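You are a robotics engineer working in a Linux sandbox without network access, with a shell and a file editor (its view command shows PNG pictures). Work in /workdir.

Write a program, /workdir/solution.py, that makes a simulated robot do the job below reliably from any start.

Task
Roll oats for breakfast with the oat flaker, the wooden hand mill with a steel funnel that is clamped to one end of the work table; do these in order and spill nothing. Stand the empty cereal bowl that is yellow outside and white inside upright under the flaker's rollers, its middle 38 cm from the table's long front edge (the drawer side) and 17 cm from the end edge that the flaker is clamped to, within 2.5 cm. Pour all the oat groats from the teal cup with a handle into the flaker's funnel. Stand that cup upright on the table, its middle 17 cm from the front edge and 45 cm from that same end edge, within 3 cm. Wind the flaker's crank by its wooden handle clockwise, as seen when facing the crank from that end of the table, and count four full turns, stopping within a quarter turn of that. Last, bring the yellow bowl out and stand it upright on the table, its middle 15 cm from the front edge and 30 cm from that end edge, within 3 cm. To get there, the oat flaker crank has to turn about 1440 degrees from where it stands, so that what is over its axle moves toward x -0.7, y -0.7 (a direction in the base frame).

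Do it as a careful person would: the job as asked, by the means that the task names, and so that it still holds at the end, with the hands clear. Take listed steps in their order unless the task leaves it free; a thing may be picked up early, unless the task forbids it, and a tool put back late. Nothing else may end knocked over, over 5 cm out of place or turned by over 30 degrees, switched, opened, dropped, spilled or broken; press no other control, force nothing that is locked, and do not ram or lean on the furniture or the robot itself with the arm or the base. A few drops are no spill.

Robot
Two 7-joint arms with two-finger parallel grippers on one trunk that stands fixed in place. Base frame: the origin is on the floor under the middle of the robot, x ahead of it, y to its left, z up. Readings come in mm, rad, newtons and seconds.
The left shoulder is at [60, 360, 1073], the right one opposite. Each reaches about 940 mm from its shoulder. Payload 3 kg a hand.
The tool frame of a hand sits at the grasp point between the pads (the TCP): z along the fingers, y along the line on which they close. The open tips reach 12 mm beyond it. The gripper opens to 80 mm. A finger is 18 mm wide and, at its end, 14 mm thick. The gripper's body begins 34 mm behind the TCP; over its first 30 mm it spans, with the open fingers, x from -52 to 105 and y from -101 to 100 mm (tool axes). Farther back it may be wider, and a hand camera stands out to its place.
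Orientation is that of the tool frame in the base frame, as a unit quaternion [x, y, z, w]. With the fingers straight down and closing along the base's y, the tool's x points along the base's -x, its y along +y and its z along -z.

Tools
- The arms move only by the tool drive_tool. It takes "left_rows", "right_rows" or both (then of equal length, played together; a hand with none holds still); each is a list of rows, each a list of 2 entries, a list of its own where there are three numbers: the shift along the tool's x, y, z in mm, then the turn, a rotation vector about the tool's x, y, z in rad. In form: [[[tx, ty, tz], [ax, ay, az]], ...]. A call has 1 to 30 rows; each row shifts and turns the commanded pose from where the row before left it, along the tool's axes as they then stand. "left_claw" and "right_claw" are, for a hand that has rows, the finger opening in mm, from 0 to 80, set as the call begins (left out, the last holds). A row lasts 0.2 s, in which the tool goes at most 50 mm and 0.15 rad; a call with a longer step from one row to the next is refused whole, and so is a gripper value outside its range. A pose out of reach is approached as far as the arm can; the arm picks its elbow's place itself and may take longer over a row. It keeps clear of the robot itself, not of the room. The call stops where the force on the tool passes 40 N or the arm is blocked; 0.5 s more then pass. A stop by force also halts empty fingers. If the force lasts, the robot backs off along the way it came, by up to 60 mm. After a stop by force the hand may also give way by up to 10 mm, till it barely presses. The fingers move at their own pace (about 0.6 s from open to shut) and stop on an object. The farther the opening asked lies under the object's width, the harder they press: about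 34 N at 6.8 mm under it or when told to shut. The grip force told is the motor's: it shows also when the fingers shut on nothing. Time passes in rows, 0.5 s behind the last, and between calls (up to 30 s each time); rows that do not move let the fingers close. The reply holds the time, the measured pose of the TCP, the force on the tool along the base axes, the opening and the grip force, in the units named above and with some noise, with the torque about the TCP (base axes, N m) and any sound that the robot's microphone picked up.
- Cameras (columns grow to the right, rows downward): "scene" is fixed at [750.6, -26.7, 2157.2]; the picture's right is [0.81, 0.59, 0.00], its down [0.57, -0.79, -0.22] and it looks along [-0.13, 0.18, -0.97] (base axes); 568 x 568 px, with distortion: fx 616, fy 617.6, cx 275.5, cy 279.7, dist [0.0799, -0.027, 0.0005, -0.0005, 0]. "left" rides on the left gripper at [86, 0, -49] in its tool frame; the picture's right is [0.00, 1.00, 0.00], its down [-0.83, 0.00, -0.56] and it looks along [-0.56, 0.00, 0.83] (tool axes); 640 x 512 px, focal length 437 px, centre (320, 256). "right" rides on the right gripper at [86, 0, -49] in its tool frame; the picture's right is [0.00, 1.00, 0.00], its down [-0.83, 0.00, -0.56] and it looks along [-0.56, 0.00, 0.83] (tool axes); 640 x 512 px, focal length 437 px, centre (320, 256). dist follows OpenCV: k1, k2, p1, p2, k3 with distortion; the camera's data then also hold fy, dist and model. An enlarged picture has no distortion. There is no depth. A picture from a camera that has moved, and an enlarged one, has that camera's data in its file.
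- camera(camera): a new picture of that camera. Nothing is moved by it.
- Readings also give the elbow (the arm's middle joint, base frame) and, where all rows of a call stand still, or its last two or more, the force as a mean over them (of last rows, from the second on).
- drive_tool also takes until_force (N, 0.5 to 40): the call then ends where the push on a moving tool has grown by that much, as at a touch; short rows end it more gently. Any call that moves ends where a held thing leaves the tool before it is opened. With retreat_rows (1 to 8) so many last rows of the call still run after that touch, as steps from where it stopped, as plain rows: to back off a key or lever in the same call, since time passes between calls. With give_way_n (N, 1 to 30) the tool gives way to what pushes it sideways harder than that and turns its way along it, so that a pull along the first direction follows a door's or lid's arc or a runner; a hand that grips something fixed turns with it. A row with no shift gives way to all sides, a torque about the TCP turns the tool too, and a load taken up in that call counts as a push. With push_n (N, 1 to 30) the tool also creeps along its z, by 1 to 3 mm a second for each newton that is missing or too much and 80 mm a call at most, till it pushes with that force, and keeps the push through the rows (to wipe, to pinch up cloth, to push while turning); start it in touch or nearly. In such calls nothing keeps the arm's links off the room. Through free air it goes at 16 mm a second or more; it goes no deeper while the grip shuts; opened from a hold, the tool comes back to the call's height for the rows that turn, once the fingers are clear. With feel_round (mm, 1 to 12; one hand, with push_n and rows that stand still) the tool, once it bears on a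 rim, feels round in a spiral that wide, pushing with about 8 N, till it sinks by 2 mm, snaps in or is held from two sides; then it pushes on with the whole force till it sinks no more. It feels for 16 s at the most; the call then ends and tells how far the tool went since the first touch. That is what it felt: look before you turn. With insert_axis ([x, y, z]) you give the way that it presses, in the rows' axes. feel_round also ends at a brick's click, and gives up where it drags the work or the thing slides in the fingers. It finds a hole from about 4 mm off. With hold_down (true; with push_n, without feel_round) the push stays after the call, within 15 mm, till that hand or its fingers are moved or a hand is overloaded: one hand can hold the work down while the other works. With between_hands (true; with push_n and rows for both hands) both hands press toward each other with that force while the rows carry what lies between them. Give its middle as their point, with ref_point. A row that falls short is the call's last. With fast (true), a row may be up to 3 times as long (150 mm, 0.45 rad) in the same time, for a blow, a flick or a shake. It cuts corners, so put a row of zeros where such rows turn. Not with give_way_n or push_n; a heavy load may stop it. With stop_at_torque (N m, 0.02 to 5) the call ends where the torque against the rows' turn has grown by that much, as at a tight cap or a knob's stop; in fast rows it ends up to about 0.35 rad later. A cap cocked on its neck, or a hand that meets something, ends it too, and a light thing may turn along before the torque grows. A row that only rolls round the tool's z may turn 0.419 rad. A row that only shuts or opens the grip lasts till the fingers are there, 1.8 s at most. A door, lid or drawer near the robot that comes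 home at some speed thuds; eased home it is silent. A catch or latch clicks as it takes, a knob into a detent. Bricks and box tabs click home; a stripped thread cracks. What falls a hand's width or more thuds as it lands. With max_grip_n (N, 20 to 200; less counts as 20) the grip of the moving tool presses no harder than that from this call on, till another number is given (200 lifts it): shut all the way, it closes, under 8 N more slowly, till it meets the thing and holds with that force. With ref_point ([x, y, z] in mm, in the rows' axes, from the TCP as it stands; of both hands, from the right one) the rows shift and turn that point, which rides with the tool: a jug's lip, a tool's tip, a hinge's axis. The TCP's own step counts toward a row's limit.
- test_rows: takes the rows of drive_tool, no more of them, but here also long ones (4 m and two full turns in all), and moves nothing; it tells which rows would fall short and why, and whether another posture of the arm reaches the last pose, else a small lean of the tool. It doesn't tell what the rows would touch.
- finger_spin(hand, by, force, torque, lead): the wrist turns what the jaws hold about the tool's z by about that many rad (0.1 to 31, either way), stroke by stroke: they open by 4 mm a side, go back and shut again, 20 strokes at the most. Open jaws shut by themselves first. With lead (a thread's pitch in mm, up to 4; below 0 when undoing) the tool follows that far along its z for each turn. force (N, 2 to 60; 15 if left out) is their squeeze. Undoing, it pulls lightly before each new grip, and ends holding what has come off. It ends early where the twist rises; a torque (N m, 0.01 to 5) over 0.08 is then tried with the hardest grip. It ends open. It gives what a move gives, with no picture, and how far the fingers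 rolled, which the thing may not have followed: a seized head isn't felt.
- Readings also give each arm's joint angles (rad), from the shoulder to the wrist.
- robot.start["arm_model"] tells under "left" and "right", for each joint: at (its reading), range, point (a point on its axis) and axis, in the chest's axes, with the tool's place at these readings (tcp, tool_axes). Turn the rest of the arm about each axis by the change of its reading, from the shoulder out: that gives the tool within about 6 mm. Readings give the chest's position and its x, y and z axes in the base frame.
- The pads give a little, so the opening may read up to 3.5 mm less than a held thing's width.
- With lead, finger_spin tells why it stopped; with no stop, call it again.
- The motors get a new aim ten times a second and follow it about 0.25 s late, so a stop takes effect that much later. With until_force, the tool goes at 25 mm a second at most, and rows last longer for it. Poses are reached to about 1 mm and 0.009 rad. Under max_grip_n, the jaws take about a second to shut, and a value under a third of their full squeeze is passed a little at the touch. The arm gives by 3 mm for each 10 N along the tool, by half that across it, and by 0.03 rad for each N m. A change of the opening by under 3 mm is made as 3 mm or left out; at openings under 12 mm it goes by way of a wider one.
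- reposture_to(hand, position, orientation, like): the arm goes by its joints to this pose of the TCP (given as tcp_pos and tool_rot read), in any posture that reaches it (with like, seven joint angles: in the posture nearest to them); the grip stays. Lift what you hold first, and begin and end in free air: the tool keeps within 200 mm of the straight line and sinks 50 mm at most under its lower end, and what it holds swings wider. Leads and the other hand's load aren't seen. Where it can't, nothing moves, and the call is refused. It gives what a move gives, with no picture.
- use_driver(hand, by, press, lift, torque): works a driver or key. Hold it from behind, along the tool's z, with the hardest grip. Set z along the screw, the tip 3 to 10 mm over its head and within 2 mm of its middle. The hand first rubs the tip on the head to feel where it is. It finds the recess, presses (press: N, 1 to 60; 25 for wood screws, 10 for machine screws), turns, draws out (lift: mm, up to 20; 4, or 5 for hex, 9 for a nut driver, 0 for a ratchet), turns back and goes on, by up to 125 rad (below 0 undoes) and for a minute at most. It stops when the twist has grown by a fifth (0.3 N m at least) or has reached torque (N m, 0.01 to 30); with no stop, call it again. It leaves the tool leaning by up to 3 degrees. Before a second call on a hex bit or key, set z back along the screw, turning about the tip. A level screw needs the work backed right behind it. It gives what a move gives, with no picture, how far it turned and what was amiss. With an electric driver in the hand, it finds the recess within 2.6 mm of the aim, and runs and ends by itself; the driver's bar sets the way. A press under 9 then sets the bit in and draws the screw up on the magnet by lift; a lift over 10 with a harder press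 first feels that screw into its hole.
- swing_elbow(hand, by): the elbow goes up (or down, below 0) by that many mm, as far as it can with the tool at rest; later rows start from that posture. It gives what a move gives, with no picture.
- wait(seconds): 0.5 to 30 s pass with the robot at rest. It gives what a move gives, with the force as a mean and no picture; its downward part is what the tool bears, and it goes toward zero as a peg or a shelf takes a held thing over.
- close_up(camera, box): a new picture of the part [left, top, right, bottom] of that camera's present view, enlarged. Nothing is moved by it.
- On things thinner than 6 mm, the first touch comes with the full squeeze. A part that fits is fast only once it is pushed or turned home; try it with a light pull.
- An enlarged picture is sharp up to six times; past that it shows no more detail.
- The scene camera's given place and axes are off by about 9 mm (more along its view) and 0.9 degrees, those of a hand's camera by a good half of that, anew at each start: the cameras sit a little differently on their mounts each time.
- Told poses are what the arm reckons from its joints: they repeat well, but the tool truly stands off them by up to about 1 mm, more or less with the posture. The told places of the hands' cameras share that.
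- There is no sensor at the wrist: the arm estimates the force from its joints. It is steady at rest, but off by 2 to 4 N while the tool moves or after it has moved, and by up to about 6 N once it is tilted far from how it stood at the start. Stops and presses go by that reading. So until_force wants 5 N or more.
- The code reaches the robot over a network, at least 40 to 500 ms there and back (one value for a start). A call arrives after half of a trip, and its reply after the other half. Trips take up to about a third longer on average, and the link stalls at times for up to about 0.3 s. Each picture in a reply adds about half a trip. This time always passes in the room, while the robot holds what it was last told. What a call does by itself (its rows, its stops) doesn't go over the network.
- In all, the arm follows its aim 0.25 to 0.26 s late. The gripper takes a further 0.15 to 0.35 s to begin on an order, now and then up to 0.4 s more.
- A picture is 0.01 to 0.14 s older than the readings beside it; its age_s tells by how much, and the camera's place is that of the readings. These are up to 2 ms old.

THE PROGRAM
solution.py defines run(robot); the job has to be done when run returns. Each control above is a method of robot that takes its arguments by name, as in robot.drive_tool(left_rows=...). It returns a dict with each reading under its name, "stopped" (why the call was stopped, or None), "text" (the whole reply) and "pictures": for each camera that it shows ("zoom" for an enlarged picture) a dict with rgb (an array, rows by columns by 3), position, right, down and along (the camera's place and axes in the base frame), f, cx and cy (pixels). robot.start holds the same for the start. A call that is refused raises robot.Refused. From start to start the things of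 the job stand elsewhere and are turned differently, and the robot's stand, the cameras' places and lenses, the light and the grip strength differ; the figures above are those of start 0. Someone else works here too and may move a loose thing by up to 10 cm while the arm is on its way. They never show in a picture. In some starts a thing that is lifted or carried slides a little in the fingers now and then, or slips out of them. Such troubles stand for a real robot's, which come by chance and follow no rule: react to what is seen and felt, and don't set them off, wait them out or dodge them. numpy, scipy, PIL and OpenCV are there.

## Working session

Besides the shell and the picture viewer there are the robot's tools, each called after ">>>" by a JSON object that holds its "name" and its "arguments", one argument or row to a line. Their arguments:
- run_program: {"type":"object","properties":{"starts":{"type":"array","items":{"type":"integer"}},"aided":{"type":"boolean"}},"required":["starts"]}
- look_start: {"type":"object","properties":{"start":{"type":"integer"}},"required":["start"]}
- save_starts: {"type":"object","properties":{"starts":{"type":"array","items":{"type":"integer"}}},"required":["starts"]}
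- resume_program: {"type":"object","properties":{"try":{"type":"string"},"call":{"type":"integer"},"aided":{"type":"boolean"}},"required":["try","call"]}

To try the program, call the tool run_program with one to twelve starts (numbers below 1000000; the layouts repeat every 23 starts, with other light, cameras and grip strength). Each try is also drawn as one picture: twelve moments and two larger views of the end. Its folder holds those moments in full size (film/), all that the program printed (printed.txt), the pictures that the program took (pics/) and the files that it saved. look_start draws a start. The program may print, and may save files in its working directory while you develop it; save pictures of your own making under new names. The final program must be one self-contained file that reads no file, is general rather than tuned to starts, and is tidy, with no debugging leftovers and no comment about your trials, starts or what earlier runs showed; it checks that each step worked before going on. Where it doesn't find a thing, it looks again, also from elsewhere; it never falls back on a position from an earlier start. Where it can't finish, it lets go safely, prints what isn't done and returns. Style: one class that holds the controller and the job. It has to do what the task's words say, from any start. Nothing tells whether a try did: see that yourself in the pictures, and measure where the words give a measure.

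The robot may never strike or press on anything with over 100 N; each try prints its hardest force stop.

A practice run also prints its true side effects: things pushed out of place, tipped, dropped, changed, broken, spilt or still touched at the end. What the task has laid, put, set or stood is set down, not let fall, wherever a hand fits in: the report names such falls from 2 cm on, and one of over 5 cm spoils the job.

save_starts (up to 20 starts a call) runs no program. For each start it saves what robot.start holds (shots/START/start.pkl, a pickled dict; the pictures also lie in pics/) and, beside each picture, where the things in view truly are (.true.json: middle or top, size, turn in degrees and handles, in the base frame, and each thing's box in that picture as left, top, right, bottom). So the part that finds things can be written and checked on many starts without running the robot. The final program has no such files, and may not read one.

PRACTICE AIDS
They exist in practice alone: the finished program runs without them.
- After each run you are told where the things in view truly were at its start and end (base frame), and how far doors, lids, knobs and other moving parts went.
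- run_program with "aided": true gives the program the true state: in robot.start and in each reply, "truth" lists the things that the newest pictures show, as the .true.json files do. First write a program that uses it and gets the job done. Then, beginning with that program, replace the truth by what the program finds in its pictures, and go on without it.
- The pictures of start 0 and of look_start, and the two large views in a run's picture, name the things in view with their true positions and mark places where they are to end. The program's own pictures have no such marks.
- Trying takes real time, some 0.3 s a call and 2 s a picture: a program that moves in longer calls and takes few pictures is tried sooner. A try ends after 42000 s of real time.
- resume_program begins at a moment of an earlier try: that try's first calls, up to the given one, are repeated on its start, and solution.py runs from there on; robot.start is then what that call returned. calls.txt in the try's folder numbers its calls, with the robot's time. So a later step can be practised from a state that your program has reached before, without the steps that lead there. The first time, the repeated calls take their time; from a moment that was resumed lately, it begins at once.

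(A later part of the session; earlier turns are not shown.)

View /tmp/m.png

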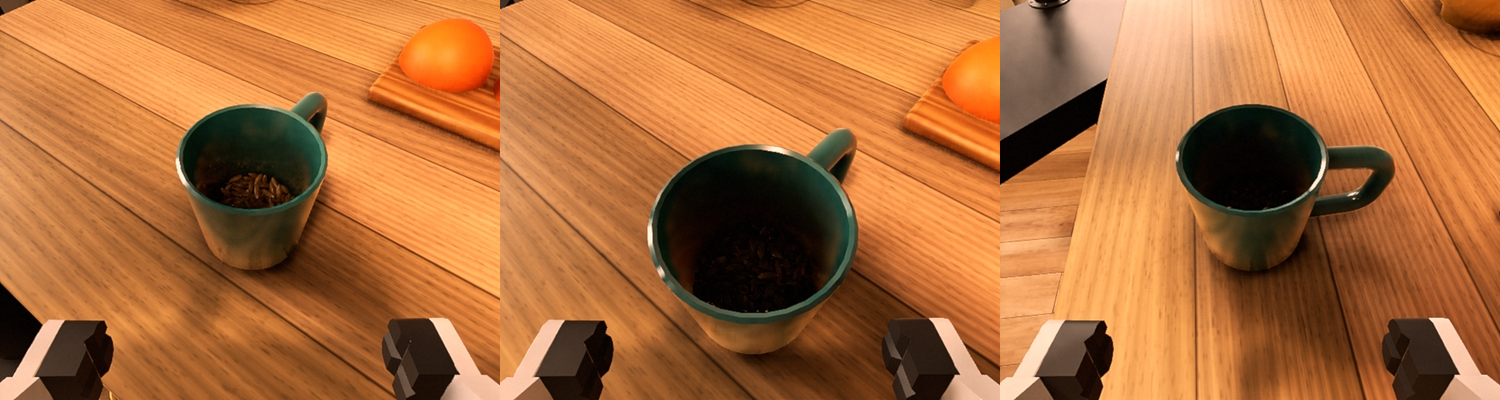

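```bash
cd /workdir; ls dev; wc -l dev/p*.py; cat dev/p0_head.py dev/p2_class.py
```

```text
base.py
brief.py
build.sh
clean_v1.py
e1.py
e2.py
e3.py
e4.py
fake.py
fing.py
kin.py
m2.py
m3.py
meas.py
mkresume.py
mont.py
ns.py
off1.py
off10.py
off11.py
off12.py
off13.py
off14.py
off15.py
off16.py
off17.py
off18.py
off19.py
off2.py
off3.py
off4.py
off5.py
off6.py
off7.py
off8.py
off9.py
p0_head.py
p2_class.py
p3_move.py
p4_see.py
p5_job.py
p8_head.py
p8_nowind.py
p8_room.py
p8_survey.py
p9_log.py
rl.py
rsurvey.py
screen.py
sub.py
truth.py
  214 dev/p0_head.py
  374 dev/p2_class.py
  144 dev/p3_move.py
  273 dev/p4_see.py
  391 dev/p5_job.py
    5 dev/p8_head.py
    2 dev/p8_nowind.py
   13 dev/p8_room.py
    6 dev/p8_survey.py
  136 dev/p9_log.py
 1558 total
"""Roll oats with the oat flaker: bowl under it, pour, set the cup down, crank, bowl out.

Lengths are in mm. Unless said otherwise, places are in the table's frame: its origin is the
corner of the top where the front edge meets the flaker's end, u runs along the front edge,
v towards the back and z up. A pose is a 4 x 4 matrix.
"""
from contextlib import suppress
from itertools import chain, product

import cv2
import numpy as np
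from numpy.linalg import inv, norm
from scipy.optimize import least_squares
from scipy.spatial.transform import Rotation

U, V, UP = np.eye(3)
DEG = np.pi / 180
HANDS = ("right", "left")

# The job. The bowl's first place is (170, 380) within 25: half of that tolerance goes to standing
# it nearer to the flaker, so that the flakes fall well inside its rim.
BOWL_UNDER_ROLLERS = np.array([159.0, 384.0, 0.0])
CUP_PLACE = np.array([450.0, 170.0, 0.0])
BOWL_PLACE = np.array([300.0, 150.0, 0.0])
CRANK_TURNS = 4
TABLE_HEADING = -45 * DEG           # of u, about: over the axle the crank is to move along -v

# Sizes of the things. The flaker's are taken from the point of the table under its funnel.
TABLE_HEIGHT, TABLE_THICKNESS = 900.0, 44.0
FLAKER_SEAT = np.array([80.0, 400.0, 0.0])
FUNNEL_RADIUS, FUNNEL_TOP = 59.0, 302.0
CRANK_CENTRE = np.array([-160.0, 0.0, 175.0])       # of the circle that the handle's middle runs on
CRANK_RADIUS = 100.0
HUB_FACE, HUB_RADIUS = np.array([-125.0, 0.0, 174.0]), 11.8
RADIUS = {"bowl": 70.7, "cup": 34.3}
HEIGHT = {"bowl": 59.5, "cup": 70.0}
BOWL_WHITE, CUP_MOUTH = 68.5, 31.5                   # radii inside the rims
BOWL_WALL_SLANT = 26 * DEG
CUP_MIDDLE = np.array([10.0, 0.0, 0.0])              # between its axis and the middle of its outline
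CUP_HANDLE = np.array([[42, 0, 60], [56, 0, 60], [68, 0, 56], [74, 0, 44], [71, 0, 30],
                       [58, 0, 20], [42, 0, 15]], float)

# Obstacles, as low corner and high corner.
FLAKER_BOXES = [([-90, -46, 0], [-57, 46, 250]), ([-90, -50, 135], [66, 50, 245]),
                ([-100, -38, -120], [0, 38, 12]), ([-60, -60, 245], [60, 60, 262])]
TABLE_BOX = ([0, 0, -900], [1900, 800, 0])
ROOM_BOXES = [([395, 272, 0], [1900, 500, 16]),          # the table's middle and back, with other things
              ([398, 298, 0], [1900, 500, 55]), ([710, 265, 0], [1900, 500, 55]),
              ([312, 462, 0], [1900, 800, 130]), ([0, 515, 0], [400, 800, 130]), ([0, 640, 0], [400, 800, 220]),
              ([400, 560, 0], [1900, 800, 600]),
              ([20, 570, 600], [1900, 800, 1500]), ([220, 620, 470], [1900, 800, 600]),    # the shelves
              ([-2000, 800, -900], [2000, 900, 1500]),   # the wall
              ([-2000, 745, 0], [-80, 800, 250]),        # the door's handle
              ([-2000, -2000, -900], [2000, 800, -160])]   # all that is as low as the robot's trunk
WORK_MIDDLE = np.array([300.0, 200.0, 0.0])              # of the free part of the table
FREE_PLACES = [np.array([u, v, 0.0]) for u in (120, 210, 300) for v in (105, 195)]

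# The hand, in its tool frame. The balls cover the left one; the right one is its mirror image.
CAMERA = np.array([[0, -0.8268, -0.5625, 86], [1, 0, 0, 0], [0, -0.5625, 0.8268, -49], [0, 0, 0, 1]])
PAD_SIDE, PAD_THICKNESS, PAD_HEEL, PAD_TIP = 8.0, 9.8, -4.0, 11.3
HAND_BALLS = np.array(
    [[0, y, -55, 22] for y in range(-80, 81, 20)] + [[0, y, -72, 31] for y in (-60, -30, 0, 30, 60)]
    + [[x, y, z, 9] for x in (-11, 11) for y in (-93, 93) for z in (-42, -64, -86)]
    + [[-35, 0, -52, 20], [-35, 0, -72, 20], [93, 0, -57, 24], [55, 0, -75, 12]]
    + [[0, 60, -125, 34], [-15, -60, -95, 14], [-15, -88, -95, 12]]
    + [[0, 0, z, 52] for z in (-135, -180, -235)], float)

# Seeing: the shares of a thing's edges that lie where they should.
GOOD_FIT, POOR_FIT = 0.68, 0.44

# Planning.
CARRY_HEIGHT = 35.0
STANDOFF = 100.0
MIN_CLEARANCE, GOOD_CLEARANCE = 6.0, 35.0
ROUTES = ((0, CARRY_HEIGHT, 0), (0.2, CARRY_HEIGHT, 80), (0.2, CARRY_HEIGHT, -80),
          (2.5, 110, 0))                                 # cost, height and bend of a carry
OPENING = {"bowl": 36.0, "cup": 80.0, "crank": 50.0}
WIDTH = {"bowl": 7.0, "cup": 67.0, "crank": 27.0}        # between the fingers that hold it
SHUT = {"bowl": 0.0, "cup": 57.0, "crank": 0.0}          # the full squeeze, without crossing a lost cup's rim
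LIP_SHORT = 15.0                                         # of the funnel's middle
POUR_TILT = 125 * DEG
MOST_SLIDE = 7.0                                         # of a cup that is still poured from
STROKE = 60 * DEG                                        # of the crank, between two grips
CRANK_SLANTS = np.array([35, 45, 55, 65]) * DEG          # of the fingers to its handle
EASY = 4.0                                               # the cost of a plan that is good enough
ATTEMPTS = 7
REST = np.array([-0.25, -0.6, 0, 1.7, 0, 2.0, -0.6])     # drawn in and turned outwards, the hand high
STILL = [[0, 0, 0], [0, 0, 0]]


def shift(offset):
    """The pose that only shifts."""
    result = np.eye(4)
    result[:3, 3] = offset
    return result


def turn(axis, angle=1.0):
    """The pose that only turns, by the rotation vector axis * angle."""
    result = np.eye(4)
    result[:3, :3] = Rotation.from_rotvec(np.multiply(axis, angle)).as_matrix()
    return result


def aim(place, z, x):
    """The pose at a place whose z axis is given and whose x axis is as near to x as can be."""
    z = z / norm(z)
    x = x - z * (x @ z)
    x = x / norm(x)
    result = shift(place)
    result[:3, :3] = np.column_stack([x, np.cross(z, x), z])
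    return result


def apply(pose, points):
    """Points moved by a pose; with several poses, one set of points for each."""
    if pose.ndim == 2:
        return points @ pose[:3, :3].T + pose[:3, 3]
    return points @ pose[:, :3, :3].transpose(0, 2, 1) + pose[:, None, :3, 3]


def level(angle):
    """Level unit vectors with these headings."""
    return np.stack([np.cos(angle), np.sin(angle), np.zeros_like(angle, float)], -1)


def heading(vector):
    return np.arctan2(vector[1], vector[0])


def wrap(angle):
    return (angle + np.pi) % (2 * np.pi) - np.pi


def apart(kind, pose, other):
    """How far two poses of a standing thing differ: in place, or for the cup at its handle."""
    spin = abs(wrap(heading(pose[:, 0]) - heading(other[:, 0]))) if kind == "cup" else 0
    return max(norm((pose - other)[:3, 3]), 50 * spin)


def upright(pose):
    """The pose stood upright on the table, with its place and heading kept."""
    return shift(pose[:3, 3] * [1, 1, 0]) @ turn(UP, heading(pose[:, 0]))


def steps_between(starts, ends, step, swing):
    """Poses along the straight ways from starts to ends, in equally many steps for all."""
    spin = Rotation.from_matrix(starts[:, :3, :3].transpose(0, 2, 1) @ ends[:, :3, :3]).as_rotvec()
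    travel = ends[:, :3, 3] - starts[:, :3, 3]
    count = int(np.ceil(max(norm(travel, axis=1).max() / step, norm(spin, axis=1).max() / swing, 1)))
    each = Rotation.from_rotvec(spin / count).as_matrix()
    poses = starts
    for _ in range(count):
        poses = poses.copy()
        poses[:, :3, :3] = poses[:, :3, :3] @ each
        poses[:, :3, 3] += travel / count
        yield poses


def grid(reach, step, dimensions=2):
    """Offsets within reach, evenly spaced over the first two or all three axes."""
    line = np.arange(-int(reach / step), int(reach / step) + 1) * step
    return np.stack(np.meshgrid(line, line, line if dimensions == 3 else [0.0]), -1).reshape(-1, 3)


def share(scores, least):
    """The mean of the scores that are not NaN, counting at least the share least of them all."""
    return np.nansum(scores, -1) / np.maximum(np.isfinite(scores).sum(-1), least * scores.shape[-1])


def smooth_round(scores):
    """Scores for angles all round, each evened out with its neighbours."""
    return np.convolve(np.tile(scores, 3), np.hanning(9) / 4, "same")[len(scores):-len(scores)]


def spots_at(kind, place):
    """The poses in which a thing may stand with its middle at a place, each with a cost. The cup's
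    middle lies a little towards its handle, which is to keep out of the bowl's way."""
    if kind == "bowl":
        return [(0, shift(place) @ turn(UP, angle * DEG)) for angle in range(0, 360, 30)]
    return [(0, shift(place) @ turn(UP, angle * DEG) @ shift(-CUP_MIDDLE)) for angle in range(-120, 121, 20)]


def lifting_way(low, high):
    """Poses of the cup on its way from the table to a pose over the funnel, round the flaker's head."""
    away = (low - high)[:3, 3] * [1, 1, 0]
    spin = wrap(heading(high[:, 0]) - heading(low[:, 0]))
    beside = high[:3, 3] + away * min(1, 190 / max(norm(away), 1))
    return [shift(UP * max(low[2, 3], 90)) @ upright(low),
            shift(beside) @ turn(UP, heading(low[:, 0]) + 0.8 * spin), high]


def distances(points, boxes, cylinders=()):
    """From each point to the nearest of these boxes and upright cylinders."""
    x, y, z = np.moveaxis(points.astype(np.float32), -1, 0)
    square = np.full(x.shape, np.inf, np.float32)
    for box in boxes:
        square = np.minimum(square, sum(np.maximum(np.maximum(low - at, at - high), 0) ** 2
                                        for low, high, at in zip(*box, (x, y, z))))
    for cx, cy, radius, bottom, top in cylinders:
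        square = np.minimum(square, np.maximum(np.hypot(x - cx, y - cy) - radius, 0) ** 2
                            + np.maximum(np.maximum(bottom - z, z - top), 0) ** 2)
    return np.sqrt(square)


def thing_balls(kind):
    """Balls (middle, radius) that cover the bowl's or the cup's outline, in its own frame."""
    ring = level(np.arange(12) * 30 * DEG)
    rim = np.c_[ring * (RADIUS[kind] - 3) + UP * (HEIGHT[kind] - 3), np.full(12, 5)]
    foot = np.c_[ring[::2] * 26 + UP * 5, np.full(6, 6)]
    if kind == "bowl":
        return np.vstack([rim, foot, np.c_[ring * 50 + UP * 28, np.full(12, 6)]])
    return np.vstack([rim, foot, np.c_[CUP_HANDLE, np.full(len(CUP_HANDLE), 7)]])


class OatRoller:
    """The controller of both arms, and the job."""

    def __init__(self, robot):
        self.robot = robot
        self.state = dict(robot.start)
        self.chest = shift(robot.start["chest position"])
        self.chest[:3, :3] = np.transpose(robot.start["chest axes"])
        self.arms = {hand: self.arm_model(robot.start["arm_model"][hand]) for hand in HANDS}
        self.command = {hand: self.read_pose(hand) for hand in HANDS}      # in the base frame
        self.table = shift([300, 0, TABLE_HEIGHT]) @ turn(UP, TABLE_HEADING)   # ahead, till it is seen
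        self.flaker = FLAKER_SEAT.copy()
        self.mounts = {name: np.eye(4) for name in ("scene",) + HANDS}     # the cameras' errors
        self.things = {}                # poses of the bowl and the cup where they stand
        self.from_afar = {}             # and where the scene's camera last showed them
        self.held = None                # hand, kind and the thing's pose in the tool frame
        self.shunned = {hand: [] for hand in HANDS}                        # postures that led nowhere
        self.crank_angle = 0.0          # from hanging down, in the way that it is to be wound
        self.random = np.random.default_rng(0)

    # ---- The arms' geometry ----

    @staticmethod
    def arm_model(told):
        """Each joint as a twist matrix, with the arm's other data as arrays."""
        arm = {key: np.array(told[key], float) for key in ("at", "range", "point", "axis")}
        arm["axis"] /= norm(arm["axis"], axis=1, keepdims=True)
        arm["twist"] = np.zeros((7, 4, 4))
        for twist, axis, point in zip(arm["twist"], arm["axis"], arm["point"]):
            twist[:3, :3] = np.cross(np.eye(3), axis)
            twist[:3, 3] = np.cross(point, axis)
        x, _, z = np.array(told["tool_axes"])
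        arm["tool"] = aim(told["tcp"], z, x)
        return arm

    def forward(self, hand, joints):
        """For each posture: the tool's pose, and the joints' points and axes."""
        arm = self.arms[hand]
        link = inv(self.table) @ self.chest
        angles = (joints - arm["at"]).T[:, :, None, None]
        points, axes = [], []
        for angle, twist, axis, point in zip(angles, arm["twist"], arm["axis"], arm["point"]):
            link = link @ (np.eye(4) + np.sin(angle) * twist + (1 - np.cos(angle)) * (twist @ twist))
            points.append(link[:, :3, :3] @ point + link[:, :3, 3])
            axes.append(link[:, :3, :3] @ axis)
        return link @ arm["tool"], np.stack(points, 1), np.stack(axes, 1)

    def track(self, hand, joints, targets, rounds, damping=1e-5):
        """Postures that reach the targets by the least joint motion, as the arm itself moves,
        and by how much they miss."""
        low, high = self.arms[hand]["range"].T
        for done in range(rounds + 1):
            tool, points, axes = self.forward(hand, joints)
            twist = np.cross(tool[:, :3, :3], targets[:, :3, :3], axis=1).sum(2) / 2
            error = np.c_[(targets - tool)[:, :3, 3] / 1000, twist]
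            if done == rounds:
                return joints, norm((targets - tool)[:, :3] * [100, 100, 100, 1], axis=(1, 2))
            jacobian = np.concatenate([np.cross(axes, tool[:, None, :3, 3] - points) / 1000, axes], 2)
            square = jacobian.transpose(0, 2, 1) @ jacobian + damping * np.eye(6)
            step = (jacobian @ np.linalg.solve(square, error[..., None]))[..., 0]
            step /= np.maximum(1, np.abs(step).max(1, keepdims=True) / 0.4)
            joints = np.clip(joints + step, low, high)

    def body(self, hand, joints, opening=80.0, load=None):
        """Balls that cover the arm, the hand and its load: middles for each posture, and radii."""
        tool, points, axes = self.forward(hand, joints)
        shoulder, upper, elbow, wrist = (points[:, index] for index in (0, 2, 3, 4))
        forearm = axes[:, 4] * np.sign(((wrist - elbow) * axes[:, 4]).sum(1, keepdims=True))
        links = [(shoulder + upper) / 2, upper, elbow]
        links += [wrist - forearm * back for back in (380, 290, 200, 110)]
        links += [wrist + axes[:, 5] * side for side in (-70, 0, 70)]
        fingers = [[0, side * (opening / 2 + out), z, size]
                   for side in (-1, 1) for out, z, size in ((7, 3, 11), (13, -20, 13))]
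        balls = np.vstack([HAND_BALLS * [1, 1 if hand == "left" else -1, 1, 1], fingers])
< truncated lines 353-404 >
....min(1) > 0.12) & (joints[:, 3] > 0.68) & (gap > MIN_CLEARANCE)
        return np.where(possible, cost, np.inf)

    def shoulder(self, hand):
        return apply(inv(self.table) @ self.chest, self.arms[hand]["point"][0])

    def crank_point(self, angle):
        return self.flaker + CRANK_CENTRE + CRANK_RADIUS * (np.sin(angle) * V - np.cos(angle) * UP)

    # ---- Planning ----
    # A plan is a dict: its cost, the arm's first posture, the posture and the pose at which it
    # ends so far, and whatever its stages have noted in it.

    def plans_here(self, hand, **notes):
        """The one plan that begins where the arm is."""
        return [dict(notes, hand=hand, cost=0.0, joints=self.joints(hand), pose=self.commanded(hand))]

    def plans_from(self, hand, options, opening=80.0, ignore=()):
        """Plans that begin at the options' poses, in the postures that reach them."""
        arm = self.arms[hand]
        shoulder = self.shoulder(hand)
        options = [option for option in options if norm(option["pose"][:3, 3] - shoulder) < 950]
        seeds, targets = [], []
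        for option in options:
            ahead = heading(self.table[:3, :3] @ (apply(option["pose"], -200 * UP) - shoulder))
            for swivel, roll in product((-0.9, 0.0, 0.9), (-2.7, -0.8, 1.1)):
                seeds.append([ahead * arm["axis"][0, 2] + swivel, -0.1, -swivel, 1.9, 0, 1.2, roll])
                targets.append(option["pose"])
        if not seeds:
            return []
        joints, miss = self.track(hand, np.array(seeds), np.array(targets), 22, damping=1e-3)
        gap = self.clearance(hand, joints, self.obstacles(hand, ignore), opening)
        cost = np.where(miss < 2, self.strain(hand, joints, gap), np.inf)
        cost += np.abs(joints - self.joints(hand)).sum(1) * 0.03
        cost += sum(2.5 * (norm(joints - posture, axis=1) < 0.6) for posture in self.shunned[hand])
        plans = []
        for index, option in enumerate(options):
            kept = []
            for seed in 9 * index + np.argsort(cost[9 * index:9 * index + 9]):
                if np.isfinite(cost[seed]) and all(norm(joints[seed] - other) > 0.5 for other in kept):
                    kept.append(joints[seed])
                    plans.append(dict(option, hand=hand, cost=option.get("cost", 0) + cost[seed],
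                                      first=joints[seed], joints=joints[seed]))
        return sorted(plans, key=lambda plan: plan["cost"])

    def extend(self, plans, name, options, opening=80.0, carried=None, ignore=(), keep=60):
        """The best plans that go on by one stage. options(plan) yields the stage's ways, each
        as a cost, a list of tool poses (noted under the stage's name) and further notes."""
        grown = [dict(plan, **notes, **{name: way}, cost=plan["cost"] + cost, pose=way[-1], parent=index)
                 for index, plan in enumerate(plans) for cost, way, notes in options(plan)]
        if not grown:
            return []
        hand = plans[0]["hand"]
        obstacles = self.obstacles(hand, ignore + (carried,))
        joints = np.array([plan["joints"] for plan in grown])
        ways = np.array([[plans[plan["parent"]]["pose"]] + plan[name] for plan in grown])
        worst, effort = np.zeros((2, len(grown)))
        if carried:         # a side on which it already stands close to something must not keep it there
            balls = thing_balls(carried)
            room = distances(apply(self.things[carried], balls[:, :3]), *obstacles[:2]) - balls[:, 3]
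            balls = balls[room > min(MIN_CLEARANCE + 3, np.median(room) - 1)]
            grips = np.array([plan["grip"] for plan in grown])
        for leg in range(ways.shape[1] - 1):
            for targets in steps_between(ways[:, leg], ways[:, leg + 1], 35, 0.2):
                alive = np.flatnonzero(np.isfinite(worst))
                if not len(alive):
                    return []
                reached, miss = self.track(hand, joints[alive], targets[alive], 3)
                load = (apply(grips[alive], balls[:, :3]), balls[:, 3]) if carried else None
                gap = self.clearance(hand, reached, obstacles, opening, load)
                jump = np.abs(reached - joints[alive]).max(1)
                strain = self.strain(hand, reached, gap) + np.maximum(jump - 0.3, 0) * 5
                worst[alive] = np.maximum(worst[alive], np.where(miss < 2, strain, np.inf))
                effort[alive] += jump * 0.08
                joints[alive] = reached
        for plan, cost, end in zip(grown, worst + effort, joints):
            plan.update(cost=plan["cost"] + cost, joints=end)
        grown = sorted((plan for plan in grown if np.isfinite(plan["cost"])), key=lambda plan: plan["cost"])
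        children, best = {}, []
        for plan in grown:
            children[plan["parent"]] = children.get(plan["parent"], 0) + 1
            if children[plan["parent"]] <= max(3, keep // len(plans)):
                best.append(plan)
        return best[:keep]

    @staticmethod
    def grips(kind, to_pour=False):
        """The ways to hold a thing, each as a cost and the thing's pose in the tool frame."""
        if kind == "bowl":      # a pinch of its wall, the hand leaning along the rim to keep off the flaker
            for around, lean, side in product(np.arange(0, 360, 10) * DEG, (20, 40, 50), (1, -1)):
                out = level(around)
                down = -np.sin(BOWL_WALL_SLANT) * out - np.cos(BOWL_WALL_SLANT) * UP
                wall = out * (RADIUS["bowl"] - 2) + UP * HEIGHT["bowl"] + down * 15
                yield abs(lean - 40) / 50, inv(aim(wall, down, side * np.cross(UP, out)) @ turn(V, lean * DEG))
            return
        slopes = (20, 28, 36, 45) if to_pour else (30, 45, 60, 75)
        for off, slope in product((0, 36, -36, 18, -18, 54, -54), slopes):
            along = np.cos(slope * DEG) * level(off * DEG) - np.sin(slope * DEG) * UP
            depth, short = np.interp(slope, (45, 75), (15, 23)), np.interp(slope, (35, 75), (7, 4))
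            grasp = aim(UP * (HEIGHT["cup"] - depth) - along * short, along, UP)
            cost = 2.0 * (off % 36 > 0)       # its wall is flatter at every tenth of its round
            yield cost, inv(grasp)
            if slope > 70:
                yield cost + 0.3, inv(turn(UP, np.pi) @ grasp)

    def plan_approach(self, hand, kind, options, keep):
        """Plans that come up to the options' poses along the open fingers."""
        options = [dict(option, pose=option["pose"] @ shift(-STANDOFF * UP)) for option in options]
        return self.extend(self.plans_from(hand, options, OPENING[kind]), "approach",
                           lambda plan: [(0, [plan["pose"] @ shift(STANDOFF * UP)], {})],
                           OPENING[kind], ignore=(kind,), keep=keep)

    def plan_pick(self, hand, kind, to_pour=False):
        """Plans that come up to a thing and grasp it."""
        options = [dict(cost=cost, grip=grip, pose=self.things[kind] @ inv(grip))
                   for cost, grip in self.grips(kind, to_pour)]
        return self.plan_approach(hand, kind, options, keep=150 if kind == "bowl" else 80)

    def plan_carry(self, plans, kind, spots):
        """Plans that go on to stand the held thing at one of the spots, and to draw the hand back."""
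        def ways(plan):
            start, tool = plan["pose"] @ plan["grip"], inv(plan["grip"])
            here, facing = start[:3, 3], heading(start[:, 0])
            for cost, spot in spots:
                there, spin = spot[:3, 3], wrap(heading(spot[:, 0]) - facing)
                if here[2] > 150:
                    routes = [(0, lifting_way(spot, start)[1::-1])]
                else:
                    aside = np.cross(UP, there - here) / max(norm(there - here), 1.0)
                    lifted = shift(UP * max(here[2], CARRY_HEIGHT)) @ upright(start)
                    routes = [(extra, [lifted, shift((here + there) / 2 * [1, 1, 0] + aside * bend + UP * height)
                                       @ turn(UP, facing + spin / 2)]) for extra, height, bend in ROUTES]
                for extra, route in routes:
                    way = route + [shift(UP * CARRY_HEIGHT) @ spot, spot]
                    yield cost + extra, [pose @ tool for pose in way], dict(spot=spot)

        plans = self.extend(plans, "carry", ways, WIDTH[kind], kind)
        return self.extend(plans, "retreat", lambda plan: [(0, [plan["pose"] @ shift(-STANDOFF * UP)], {})],
                           OPENING[kind], ignore=(kind,))

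    def over_funnel(self, facing, grip):
        """The pose of the upright cup before it is tipped, a little short of the funnel's middle."""
        fingers = level(facing + heading(grip[2]))
        return shift(self.flaker - fingers * 45 + UP * (FUNNEL_TOP + 26)) @ turn(UP, facing)

    def pouring_pose(self, facing, lip, gap, tilt):
        """The cup tilted to pour over its rim at the angle lip from its handle, gap over the funnel."""
        ahead = level(facing + lip)
        height = FUNNEL_TOP + gap + HEIGHT["cup"] * max(np.cos(tilt), 0)
        return (shift(self.flaker - ahead * LIP_SHORT + UP * height) @ turn(np.cross(UP, ahead), tilt)
                @ shift(-ahead * RADIUS["cup"] - UP * HEIGHT["cup"]) @ turn(UP, facing))

    def plan_raise(self, plans):
        """Plans that go on to bring the held cup over the funnel."""
        def ways(plan):
            start = plan["pose"] @ plan["grip"]
            for spin in np.arange(-120, 121, 15) * DEG:
                high = self.over_funnel(heading(start[:, 0]) + spin, plan["grip"])
                yield 0, [pose @ inv(plan["grip"]) for pose in lifting_way(start, high)], {}

        return self.extend(plans, "raise", ways, WIDTH["cup"], "cup", keep=500)

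    def plan_tip(self, plans, tilt=POUR_TILT):
        """Plans that go on to tip the cup over the funnel, clear of its handle, and to right it."""
        def ways(plan):
            facing, tool = heading((plan["pose"] @ plan["grip"])[:, 0]), inv(plan["grip"])
            for off, gap in product((10, -10, 25, -25, 45, -45, 65, -65), (16, 26)):
                lip = wrap(heading(tool[:, 2]) + off * DEG)
                if abs(lip) > 50 * DEG:
                    way = [self.pouring_pose(facing, lip, gap, part) @ tool for part in np.linspace(0, tilt, 7)]
                    cost = gap / 30 - 0.5 + 2.5 * (abs(off) > 45)      # groats may catch beside a finger
                    yield cost, way, dict(lip=(facing, lip, gap), upright=plan["pose"])

        plans = self.extend(plans, "tip", ways, WIDTH["cup"], "cup")
        return self.extend(plans, "right", lambda plan: [(0, plan["tip"][-2::-1] + [plan["upright"]], {})],
                           WIDTH["cup"], "cup", keep=30)

    def pouring_spots(self):
        """Spots from which one of the hands can take the cup and pour, found from the pour backwards."""
        spots = {}
        for hand in HANDS:
            options = [dict(cost=cost, grip=grip, pose=self.over_funnel(facing, grip) @ inv(grip))
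                       for (cost, grip), facing in product(self.grips("cup", True), np.arange(0, 360, 15) * DEG)]
            plans = self.plan_tip(self.plans_from(hand, options, WIDTH["cup"])[:500])
            for plan in self.plan_carry(plans, "cup", self.free_spots("cup")):
                spots.setdefault(plan["spot"].tobytes(), (plan["cost"], plan["spot"]))
        return sorted(spots.values(), key=lambda spot: spot[0])[:12]

    def free_spots(self, kind, cost=0.0, shun=()):
        """Spots on the free part of the table, off the places to shun."""
        return [(cost + norm(place - FREE_PLACES[-1]) / 500, shift(place) @ turn(UP, angle * DEG))
                for place in FREE_PLACES if all(norm(place - other) > reach for other, reach in shun)
                for angle in range(0, 360, 30 if kind == "cup" else 60)]

    def best_plan(self, planner):
        """The best plan of either hand, or None. planner(hand) gives that hand's plans."""
        plans = []
        for hand in HANDS:
            plans += planner(hand)[:1]
            if plans and plans[0]["cost"] < EASY:
                break
        return min(plans, key=lambda plan: plan["cost"], default=None)

    def crank_pose(self, angle, roll, slant):
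        """The tool on the crank's handle: slanted to the axle, and rolled about it."""
        along = np.cos(slant) * U - np.sin(slant) * UP
        return shift(self.crank_point(angle)) @ turn(U, roll) @ aim(-4 * along, along, -U)

    def crank_stroke(self, start, end, roll, slant):
        """The poses of one stroke, in which the hand turns with the handle."""
        return [self.crank_pose(angle, roll + angle - start, slant) for angle in np.linspace(start, end, 10)]

    def stroke_ends(self, goal):
        """The crank's angles from here to the goal, about a stroke apart."""
        return np.linspace(self.crank_angle, goal, max(round((goal - self.crank_angle) / STROKE), 1) + 1)

    def plan_crank(self, hand, goal):
        """Plans that come up to the crank's handle and wind it."""
        options = [dict(pose=self.crank_pose(self.crank_angle, *hold), holds=[hold])
                   for hold in product(np.arange(-180, 180, 15) * DEG, CRANK_SLANTS)]
        return self.plan_strokes(self.plan_approach(hand, "crank", options, keep=80), goal, keep=80)

    def plan_strokes(self, plans, goal, keep=30):
        """Plans that go on with the strokes of the next turn, or with as many as the hand can do.
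        Each stroke's hold on the handle is much like the one before."""
        def ways(plan):
            for change in ((0, 0), (25, 0), (-25, 0), (0, 10), (0, -10)):
                hold = plan["holds"][-1] + np.multiply(change, DEG)
                if np.isclose(hold[1], CRANK_SLANTS).any():
                    way = self.crank_stroke(start, end, *hold)[::3]
                    yield 0.03 * any(change), way, dict(holds=plan["holds"] + [hold])

        angles, furthest = self.stroke_ends(goal)[:7], []
        for done, (start, end) in enumerate(zip(angles, angles[1:]), 1):
            plans = self.extend(plans, "stroke", ways, OPENING["crank"], ignore=("crank",), keep=keep)
            undone = len(angles) - 1 - done
            furthest = [dict(plan, cost=6 * plan["cost"] / done + 10 * undone) for plan in plans] or furthest
        return furthest

    def plan_leave(self, hand):
        """Plans that roll the open fingers round the crank's handle and draw them back from it."""
        def ways(plan):
            handle = shift(apply(plan["pose"], 4 * UP))
            for roll in np.arange(-120, 61, 30) * DEG:
                rolled = handle @ turn(U, roll) @ inv(handle) @ plan["pose"]
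                yield abs(roll) / 2, [rolled, rolled @ shift(-STANDOFF * UP)], {}

        return self.extend(self.plans_here(hand), "leave", ways, OPENING["crank"], ignore=("crank",))
```

```bash
cd /workdir; cat dev/p4_see.py
```

```text
    # ---- Seeing ----

    def view(self, name, picture=None):
        """A camera's picture as layers that bring out the things, with the camera's data."""
        picture = picture or self.robot.camera(camera=name)["pictures"][name]
        rgb = cv2.GaussianBlur(np.asarray(picture["rgb"], np.float32), (0, 0), 0.7) + 8
        red, green, blue = cv2.split(rgb)
        total = red + green + blue
        told = aim(picture["position"], np.array(picture["along"]), np.array(picture["right"]))
        view = dict(name=name, told=told, focal=np.array([picture["f"], picture.get("fy", picture["f"])]),
                    centre=np.array([picture["cx"], picture["cy"]]) - 0.5, dist=picture.get("dist", (0, 0)),
                    colour=np.log(rgb), light=np.log(total), blue=np.log(blue),
                    teal=(np.minimum(green, blue) - red) / (total + 30), grey=(blue - red) / (blue + red))
        if name in HANDS:
            view.update(joints=self.joints(name), opening=self.width(name), pads=view["light"].copy())
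            hidden = np.zeros(total.shape, np.uint8)
            for side in (-1, 1):
                corners = [[x, side * (view["opening"] / 2 + y), z] for x in (-12, 12)
                           for y, z in ((-2, 15), (17, 15), (-2, -25), (30, -25))]
                outline = self.pixels(view, apply(self.owner_pose(view, "hand"), np.array(corners)))
                cv2.fillConvexPoly(hidden, cv2.convexHull(outline.astype(np.int32)), 1)
            for layer in ("colour", "light", "blue", "teal", "grey"):
                view[layer][hidden > 0] = np.nan
        return view

    def eye(self, view):
        """The camera's true pose, as far as it is known."""
        return inv(self.table) @ view["told"] @ self.mounts[view["name"]]

    def owner_pose(self, view, owner):
        """The pose of the table, of the flaker, or of the hand that took the picture."""
        if owner == "hand":
            return inv(self.table) @ view["told"] @ inv(CAMERA)
        return shift(self.flaker) if owner == "flaker" else np.eye(4)

    def pixels(self, view, points):
        local = apply(inv(self.eye(view)), points)
        flat = local[..., :2] / np.maximum(local[..., 2:], 1e-3)
        square = np.minimum((flat ** 2).sum(-1, keepdims=True), 2)
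        flat = flat * (1 + view["dist"][0] * square + view["dist"][1] * square ** 2)
        return np.clip(flat * view["focal"] + view["centre"], -2000, 2000).astype(np.float32)

    def sample(self, view, layer, points):
        """A layer's values where the points show; NaN where they are not in sight."""
        where = self.pixels(view, points).reshape(-1, points.shape[-2], 2)
        parts = [cv2.remap(view[layer], where[first:first + 30000], None, cv2.INTER_LINEAR,
                           borderMode=cv2.BORDER_CONSTANT, borderValue=(np.nan,) * 4)
                 for first in range(0, len(where), 30000)]
        return np.concatenate(parts).reshape(points.shape[:-1] + view[layer].shape[2:])

    def contrast(self, view, layer, points, across, full):
        """For each point, by what share of full the layer drops from -across to +across."""
        drop = self.sample(view, layer, points - across) - self.sample(view, layer, points + across)
        return np.clip((norm(drop, axis=-1) if layer == "colour" else drop) / full, -0.3, 1)

    def pad_edges(self, view):
        """Edges of the dark finger pads: points, the way into the dark, and the way along."""
        edges = []
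        for side in (-1, 1):
            back = side * (view["opening"] / 2 + PAD_THICKNESS)
            edges += [([PAD_SIDE, back, z], -side * V, UP) for z in np.linspace(PAD_HEEL + 2, PAD_TIP - 2, 7)]
            edges += [([PAD_SIDE, back - side * y, PAD_TIP], -UP, V) for y in np.linspace(2, 7, 5)]
        return np.array(edges, float).transpose(1, 0, 2)

    def table_edges(self, view):
        """The table's edges near its corner, the lower ones too where they show: points, out and along."""
        eye = self.eye(view)[:3, 3]
        edges = []
        for along, out, lengths in ((U, -V, np.arange(30, 700, 25)), (V, -U, np.arange(30, 330, 15))):
            for depth in (0, TABLE_THICKNESS) if eye @ out > 0 else (0,):
                edges += [(along * length - UP * depth, out, along) for length in lengths]
        return np.array(edges).transpose(1, 0, 2)

    @staticmethod
    def funnel_edges():
        """The funnel's rim, on the flaker: points, out and along."""
        out = level(np.arange(40) * 9 * DEG)
        return np.array([out * FUNNEL_RADIUS + UP * FUNNEL_TOP, out, np.cross(UP, out)])

    @staticmethod
    def hub_edges():
        """The outline of the crank's steel hub, on the flaker: points, out and along."""
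        out = np.roll(level(np.arange(24) * 15 * DEG), 1, axis=1)
        return np.array([HUB_FACE + out * HUB_RADIUS, out, np.cross(U, out)])

    def find_pads(self, hand):
        """Set a hand camera's place by where its own finger pads show at two openings, so that the
        back of each pad fits in both pictures. Returns a new view from that camera."""
        views = []
        for opening in (20, 40):
            self.set_fingers(hand, opening)
            views.append(self.view(hand))
        for reach, step in ((26, 1.6), (5, 0.5)):
            offsets, fits = grid(reach, step, 3), []
            for view in views:
                points, across, _ = self.pad_edges(view)
                tool = self.owner_pose(view, "hand")
                moved = apply(tool, points) - (offsets @ self.eye(view)[:3, :3].T)[:, None]
                fits.append(self.contrast(view, "pads", moved, across @ tool[:3, :3].T * step, 0.6))
            backs, tips = np.split(np.hstack(fits).reshape(len(offsets), 4, -1), [7], 2)
            score = share(backs, 0.7).min(1) * (1 + share(tips, 1).mean(1))
            self.mounts[hand] = self.mounts[hand] @ shift(offsets[score.argmax()])
        return self.view(hand)

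    def find_funnel(self, view, near, reach):
        """The likeliest places of the flaker, by the funnel's dark steel disc, with their scores."""
        rim, out, _ = self.funnel_edges()[:, ::2]
        places = near + grid(reach, 4 if reach > 100 else 2)
        edge = share(self.contrast(view, "grey", places[:, None] + rim, out * 4.5, 0.2), 0.8)
        places, edge = places[edge > 0.3], edge[edge > 0.3]
        if not len(places):
            return []
        inside = self.sample(view, "light", places[:, None] + np.vstack([rim - out * 14, rim - out * 32]))
        around = np.nan_to_num(self.sample(view, "light", places[:, None] + rim + out * 25), nan=6).mean(1)
        score = edge * np.minimum(((inside < around[:, None]).mean(1) + 0.1) / 0.6, 1)
        found = []
        for index in np.argsort(-score)[:300]:
            if all(norm(places[index] - place) > 40 for _, place in found):
                found.append((score[index], places[index]))
        return found[:3]

    def aim_by_funnel(self, view):
        """Turn a camera on its mount till the funnel shows where it is known to be."""
        for _, place in self.find_funnel(view, self.flaker, 100)[:1]:
            seen, known = apply(inv(self.eye(view)), np.array([place, self.flaker]) + UP * FUNNEL_TOP)
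            self.mounts[view["name"]] = self.mounts[view["name"]] @ turn(np.cross(seen, known) / (seen @ known))

    def find_heading(self, views):
        """Turn the table's frame about the flaker to where its edges lie on those in the pictures:
        adjust from each of the likeliest headings and keep the best fit, which is returned."""
        angles = np.arange(-20, 20.1, 0.4) * DEG
        turns = np.array([shift(self.flaker) @ turn(UP, angle) @ shift(-self.flaker) for angle in angles])
        score = 0
        for view in views:
            points, out, _ = self.table_edges(view)
            score += np.nansum(self.contrast(view, "colour", apply(turns, points), out * 7, 0.35), 1)
        table, flaker, mounts, results = self.table, self.flaker, self.mounts, []
        for _ in range(4):
            self.table, self.flaker, self.mounts = table @ turns[score.argmax()], flaker, dict(mounts)
            results.append((self.adjust(views), self.table, self.flaker, self.mounts))
            score[np.abs(angles - angles[score.argmax()]) < 1.5 * DEG] = -np.inf
        fit, self.table, self.flaker, self.mounts = max(results, key=lambda result: result[0])
        return fit

    def sight_edges(self, view, owner, layer, edges, reach):
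        """Rays from the camera to the strongest steps of a layer within reach across the edges."""
        points, across, along = edges
        pose = self.owner_pose(view, owner)
        offsets = np.linspace(-reach, reach, 41)
        length = {"table": 8.0, "flaker": 2.0, "hand": 0.4}[owner]
        spots = points[:, None] + across[:, None] * offsets[:, None]
        profile = sum(self.sample(view, layer, apply(pose, spots + along[:, None] * length * side))
                      for side in (-1, -0.5, 0, 0.5, 1)) / 5
        drop = profile[:, :-4] - profile[:, 4:]
        drop = norm(drop, axis=-1) if layer == "colour" else drop
        seen = np.isfinite(drop).all(1)
        found = spots[seen, drop[seen].argmax(1) + 2]
        rays = apply(inv(self.eye(view)) @ pose, found)
        return view, owner, points[seen], along[seen], rays / norm(rays, axis=1, keepdims=True)

    def adjust(self, views):
        """Fit the table, the flaker's seat and the cameras' mounts to the edges in the pictures.
        Returns what share of the edges then fits, for the camera and the thing with the least."""
        def misses(values, sights):
            self.table = shift(values[:3] + UP * TABLE_HEIGHT) @ turn(UP, values[3])
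            self.flaker = FLAKER_SEAT + [*values[4:6], 0]
            for name, error in zip(self.mounts, values[6:].reshape(3, 6)):
                self.mounts[name] = shift(error[:3]) @ turn(error[3:])
            result = []
            for view, owner, points, along, rays in sights:
                local = inv(self.eye(view)) @ self.owner_pose(view, owner)
                normal = np.cross(apply(local, points), along @ local[:3, :3].T)
                result.append((normal * rays).sum(1) / norm(normal, axis=1) * view["focal"][0])
            return result

        spread = np.r_[1e4, 1e4, 1, 10, 1, 2, 6, 6, 12, [0.6 * DEG] * 3, ([3, 3, 6] + [0.35 * DEG] * 3) * 2]
        values = np.concatenate([self.table[:3, 3] - UP * TABLE_HEIGHT, [heading(self.table[:, 0])],
                                 (self.flaker - FLAKER_SEAT)[:2]]
                                + [np.r_[mount[:3, 3], Rotation.from_matrix(mount[:3, :3]).as_rotvec()]
                                   for mount in self.mounts.values()])
        for reach in (14, 8, 5):
            sights = []
            for view in views:
                sights.append(self.sight_edges(view, "table", "colour", self.table_edges(view), reach))
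                if self.faces(view, FUNNEL_TOP * UP, UP):
                    sights.append(self.sight_edges(view, "flaker", "grey", self.funnel_edges(), reach * 0.7))
                if self.faces(view, HUB_FACE, -U):
                    sights.append(self.sight_edges(view, "flaker", "grey", self.hub_edges(), reach * 0.6))
                if view["name"] in HANDS:
                    sights.append(self.sight_edges(view, "hand", "pads", self.pad_edges(view), 2))
            values = least_squares(
                lambda x: np.r_[np.arcsinh(np.concatenate(misses(x, sights))) / 2, x / spread],
                values, x_scale=np.minimum(spread, np.r_[5, 5, 5, DEG, [10] * 20]), max_nfev=30).x
            result = misses(values, sights)
        fits = {}
        for miss, (view, owner, *_) in zip(result, sights):
            fits.setdefault((view["name"], owner), []).extend(np.abs(miss) < 2)
        self.fits = {k: (round(float(np.mean(x)), 2), len(x)) for k, x in fits.items() if x}
        return min(np.mean(fit) for fit in fits.values() if len(fit) >= 12)

    def faces(self, view, point, normal):
        """Whether the camera looks squarely enough at a round part of the flaker to see its outline."""
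        way = self.eye(view)[:3, 3] - self.flaker - point
        return way @ normal > 0.84 * norm(way)

    def find_crank(self, view):
        """The crank's angle, by both edges of its bent steel arm, and how well they show."""
        length = np.linspace(16, 84, 16)
        middle = np.c_[np.full(16, 7.0), np.abs(length - 50) * 0.26 - 13, -length]
        points, across = np.vstack([middle + 5 * V, middle - 5 * V]), np.repeat([2.5 * V, -2.5 * V], 16, 0)
        angles = self.crank_angle + np.arange(-180, 180) * DEG
        scores = []
        for angle in angles:
            pose = shift(self.flaker + HUB_FACE) @ turn(U, angle)
            edges = self.contrast(view, "colour", apply(pose, points), across @ pose[:3, :3].T, 0.5)
            scores.append(share(edges, 0.8))
        scores = smooth_round(scores)
        return angles[scores.argmax()], scores.max()

    def rim_score(self, view, kind, poses, width):
        """How well the bowl's or the cup's rim shows with the thing at each of these poses."""
        out = level(np.arange(36) * 10 * DEG)
        top, across = UP * HEIGHT[kind], out @ poses[0, :3, :3].T * width
        if kind == "bowl":
            return self.contrast(view, "blue", apply(poses, top + out * BOWL_WHITE), across, 0.45)
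        outline = self.contrast(view, "teal", apply(poses, top + out * RADIUS["cup"]), across, 0.22)
        mouth = self.contrast(view, "light", apply(poses, top + out * CUP_MOUTH), -across, 0.5)
        rim, around = (self.sample(view, "teal", apply(poses, top + out * radius)) for radius in (32.5, 45))
        mouth *= np.clip(np.maximum(rim / 0.04, (rim - around) / 0.12), 0, 1)
        return np.maximum(outline, mouth)

    def search(self, view, kind, near, reach, least):
        """The best place for a thing within reach of a pose, shifted level, and its score.
        least is the share of the rim that has to be in sight for a full score."""
        best, scores = near, []
        for span, step, width in ((reach, 4 if reach > 150 else 2, 3.0), (4, 0.5, 1.2)):
            poses = np.tile(best, (len(grid(span, step)), 1, 1))
            poses[:, :3, 3] += grid(span, step)
            scores.append(share(self.rim_score(view, kind, poses, width), least))
            best = poses[scores[-1].argmax()]
        return best, scores[0].max()

    def handle_heading(self, view, cup):
        """The cup's pose turned about its axis to where its handle shows, if it shows."""
        poses = np.array([cup @ turn(UP, angle) for angle in np.arange(-180, 180, 2) * DEG])
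        middle, left, right = (self.sample(view, "teal", apply(poses, CUP_HANDLE + V * side)).clip(-0.1, 0.1)
                               for side in (0, 11, -11))
        scores = smooth_round(np.nansum(np.maximum(middle - np.maximum(left, right), 0), 1))
        return poses[scores.argmax()] if scores.max() > 0.1 else cup

    def rim_steps(self):
        """How sharply the hand's picture changes across the held cup's rim, by sectors of it."""
        hand, _, grip = self.held
        out = level(np.arange(72) * 5 * DEG)[:, None]
        points = UP * HEIGHT["cup"] + out * (RADIUS["cup"] + np.arange(-15, 15, 0.25))[:, None]
        profile = self.sample(self.view(hand), "colour", apply(self.pose(hand) @ grip, points))
        return np.minimum(norm(np.diff(profile, axis=1), axis=2), 0.25).reshape(12, 6, -1)

    def slide(self, before):
        """How far the held cup's rim has moved in the hand's picture, in mm, since it showed as before."""
        both = np.array([before, self.rim_steps()])
        both = both[:, np.isfinite(both).all(0).mean((1, 2)) > 0.6]
        before, now = np.nan_to_num(both - np.nanmean(both, (2, 3), keepdims=True))
        shifts = np.arange(-48, 49)
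        matches = [(before * np.roll(now, by, 2)).sum((1, 2)) for by in shifts]
        return np.median(np.abs(shifts[np.argmax(matches, 0)])) / 4

    def groats_in(self, view, cup):
        """What share of the cup's mouth, as far as it is in sight, shows brown and not teal."""
        mouth = grid(CUP_MOUTH, 0.5)
        mouth = mouth[norm(mouth, axis=1) < CUP_MOUTH - 2] + UP * HEIGHT["cup"]
        teal = self.sample(view, "teal", apply(cup, mouth))
        return (teal < -0.1).sum() / max(np.isfinite(teal).sum(), 1)
```

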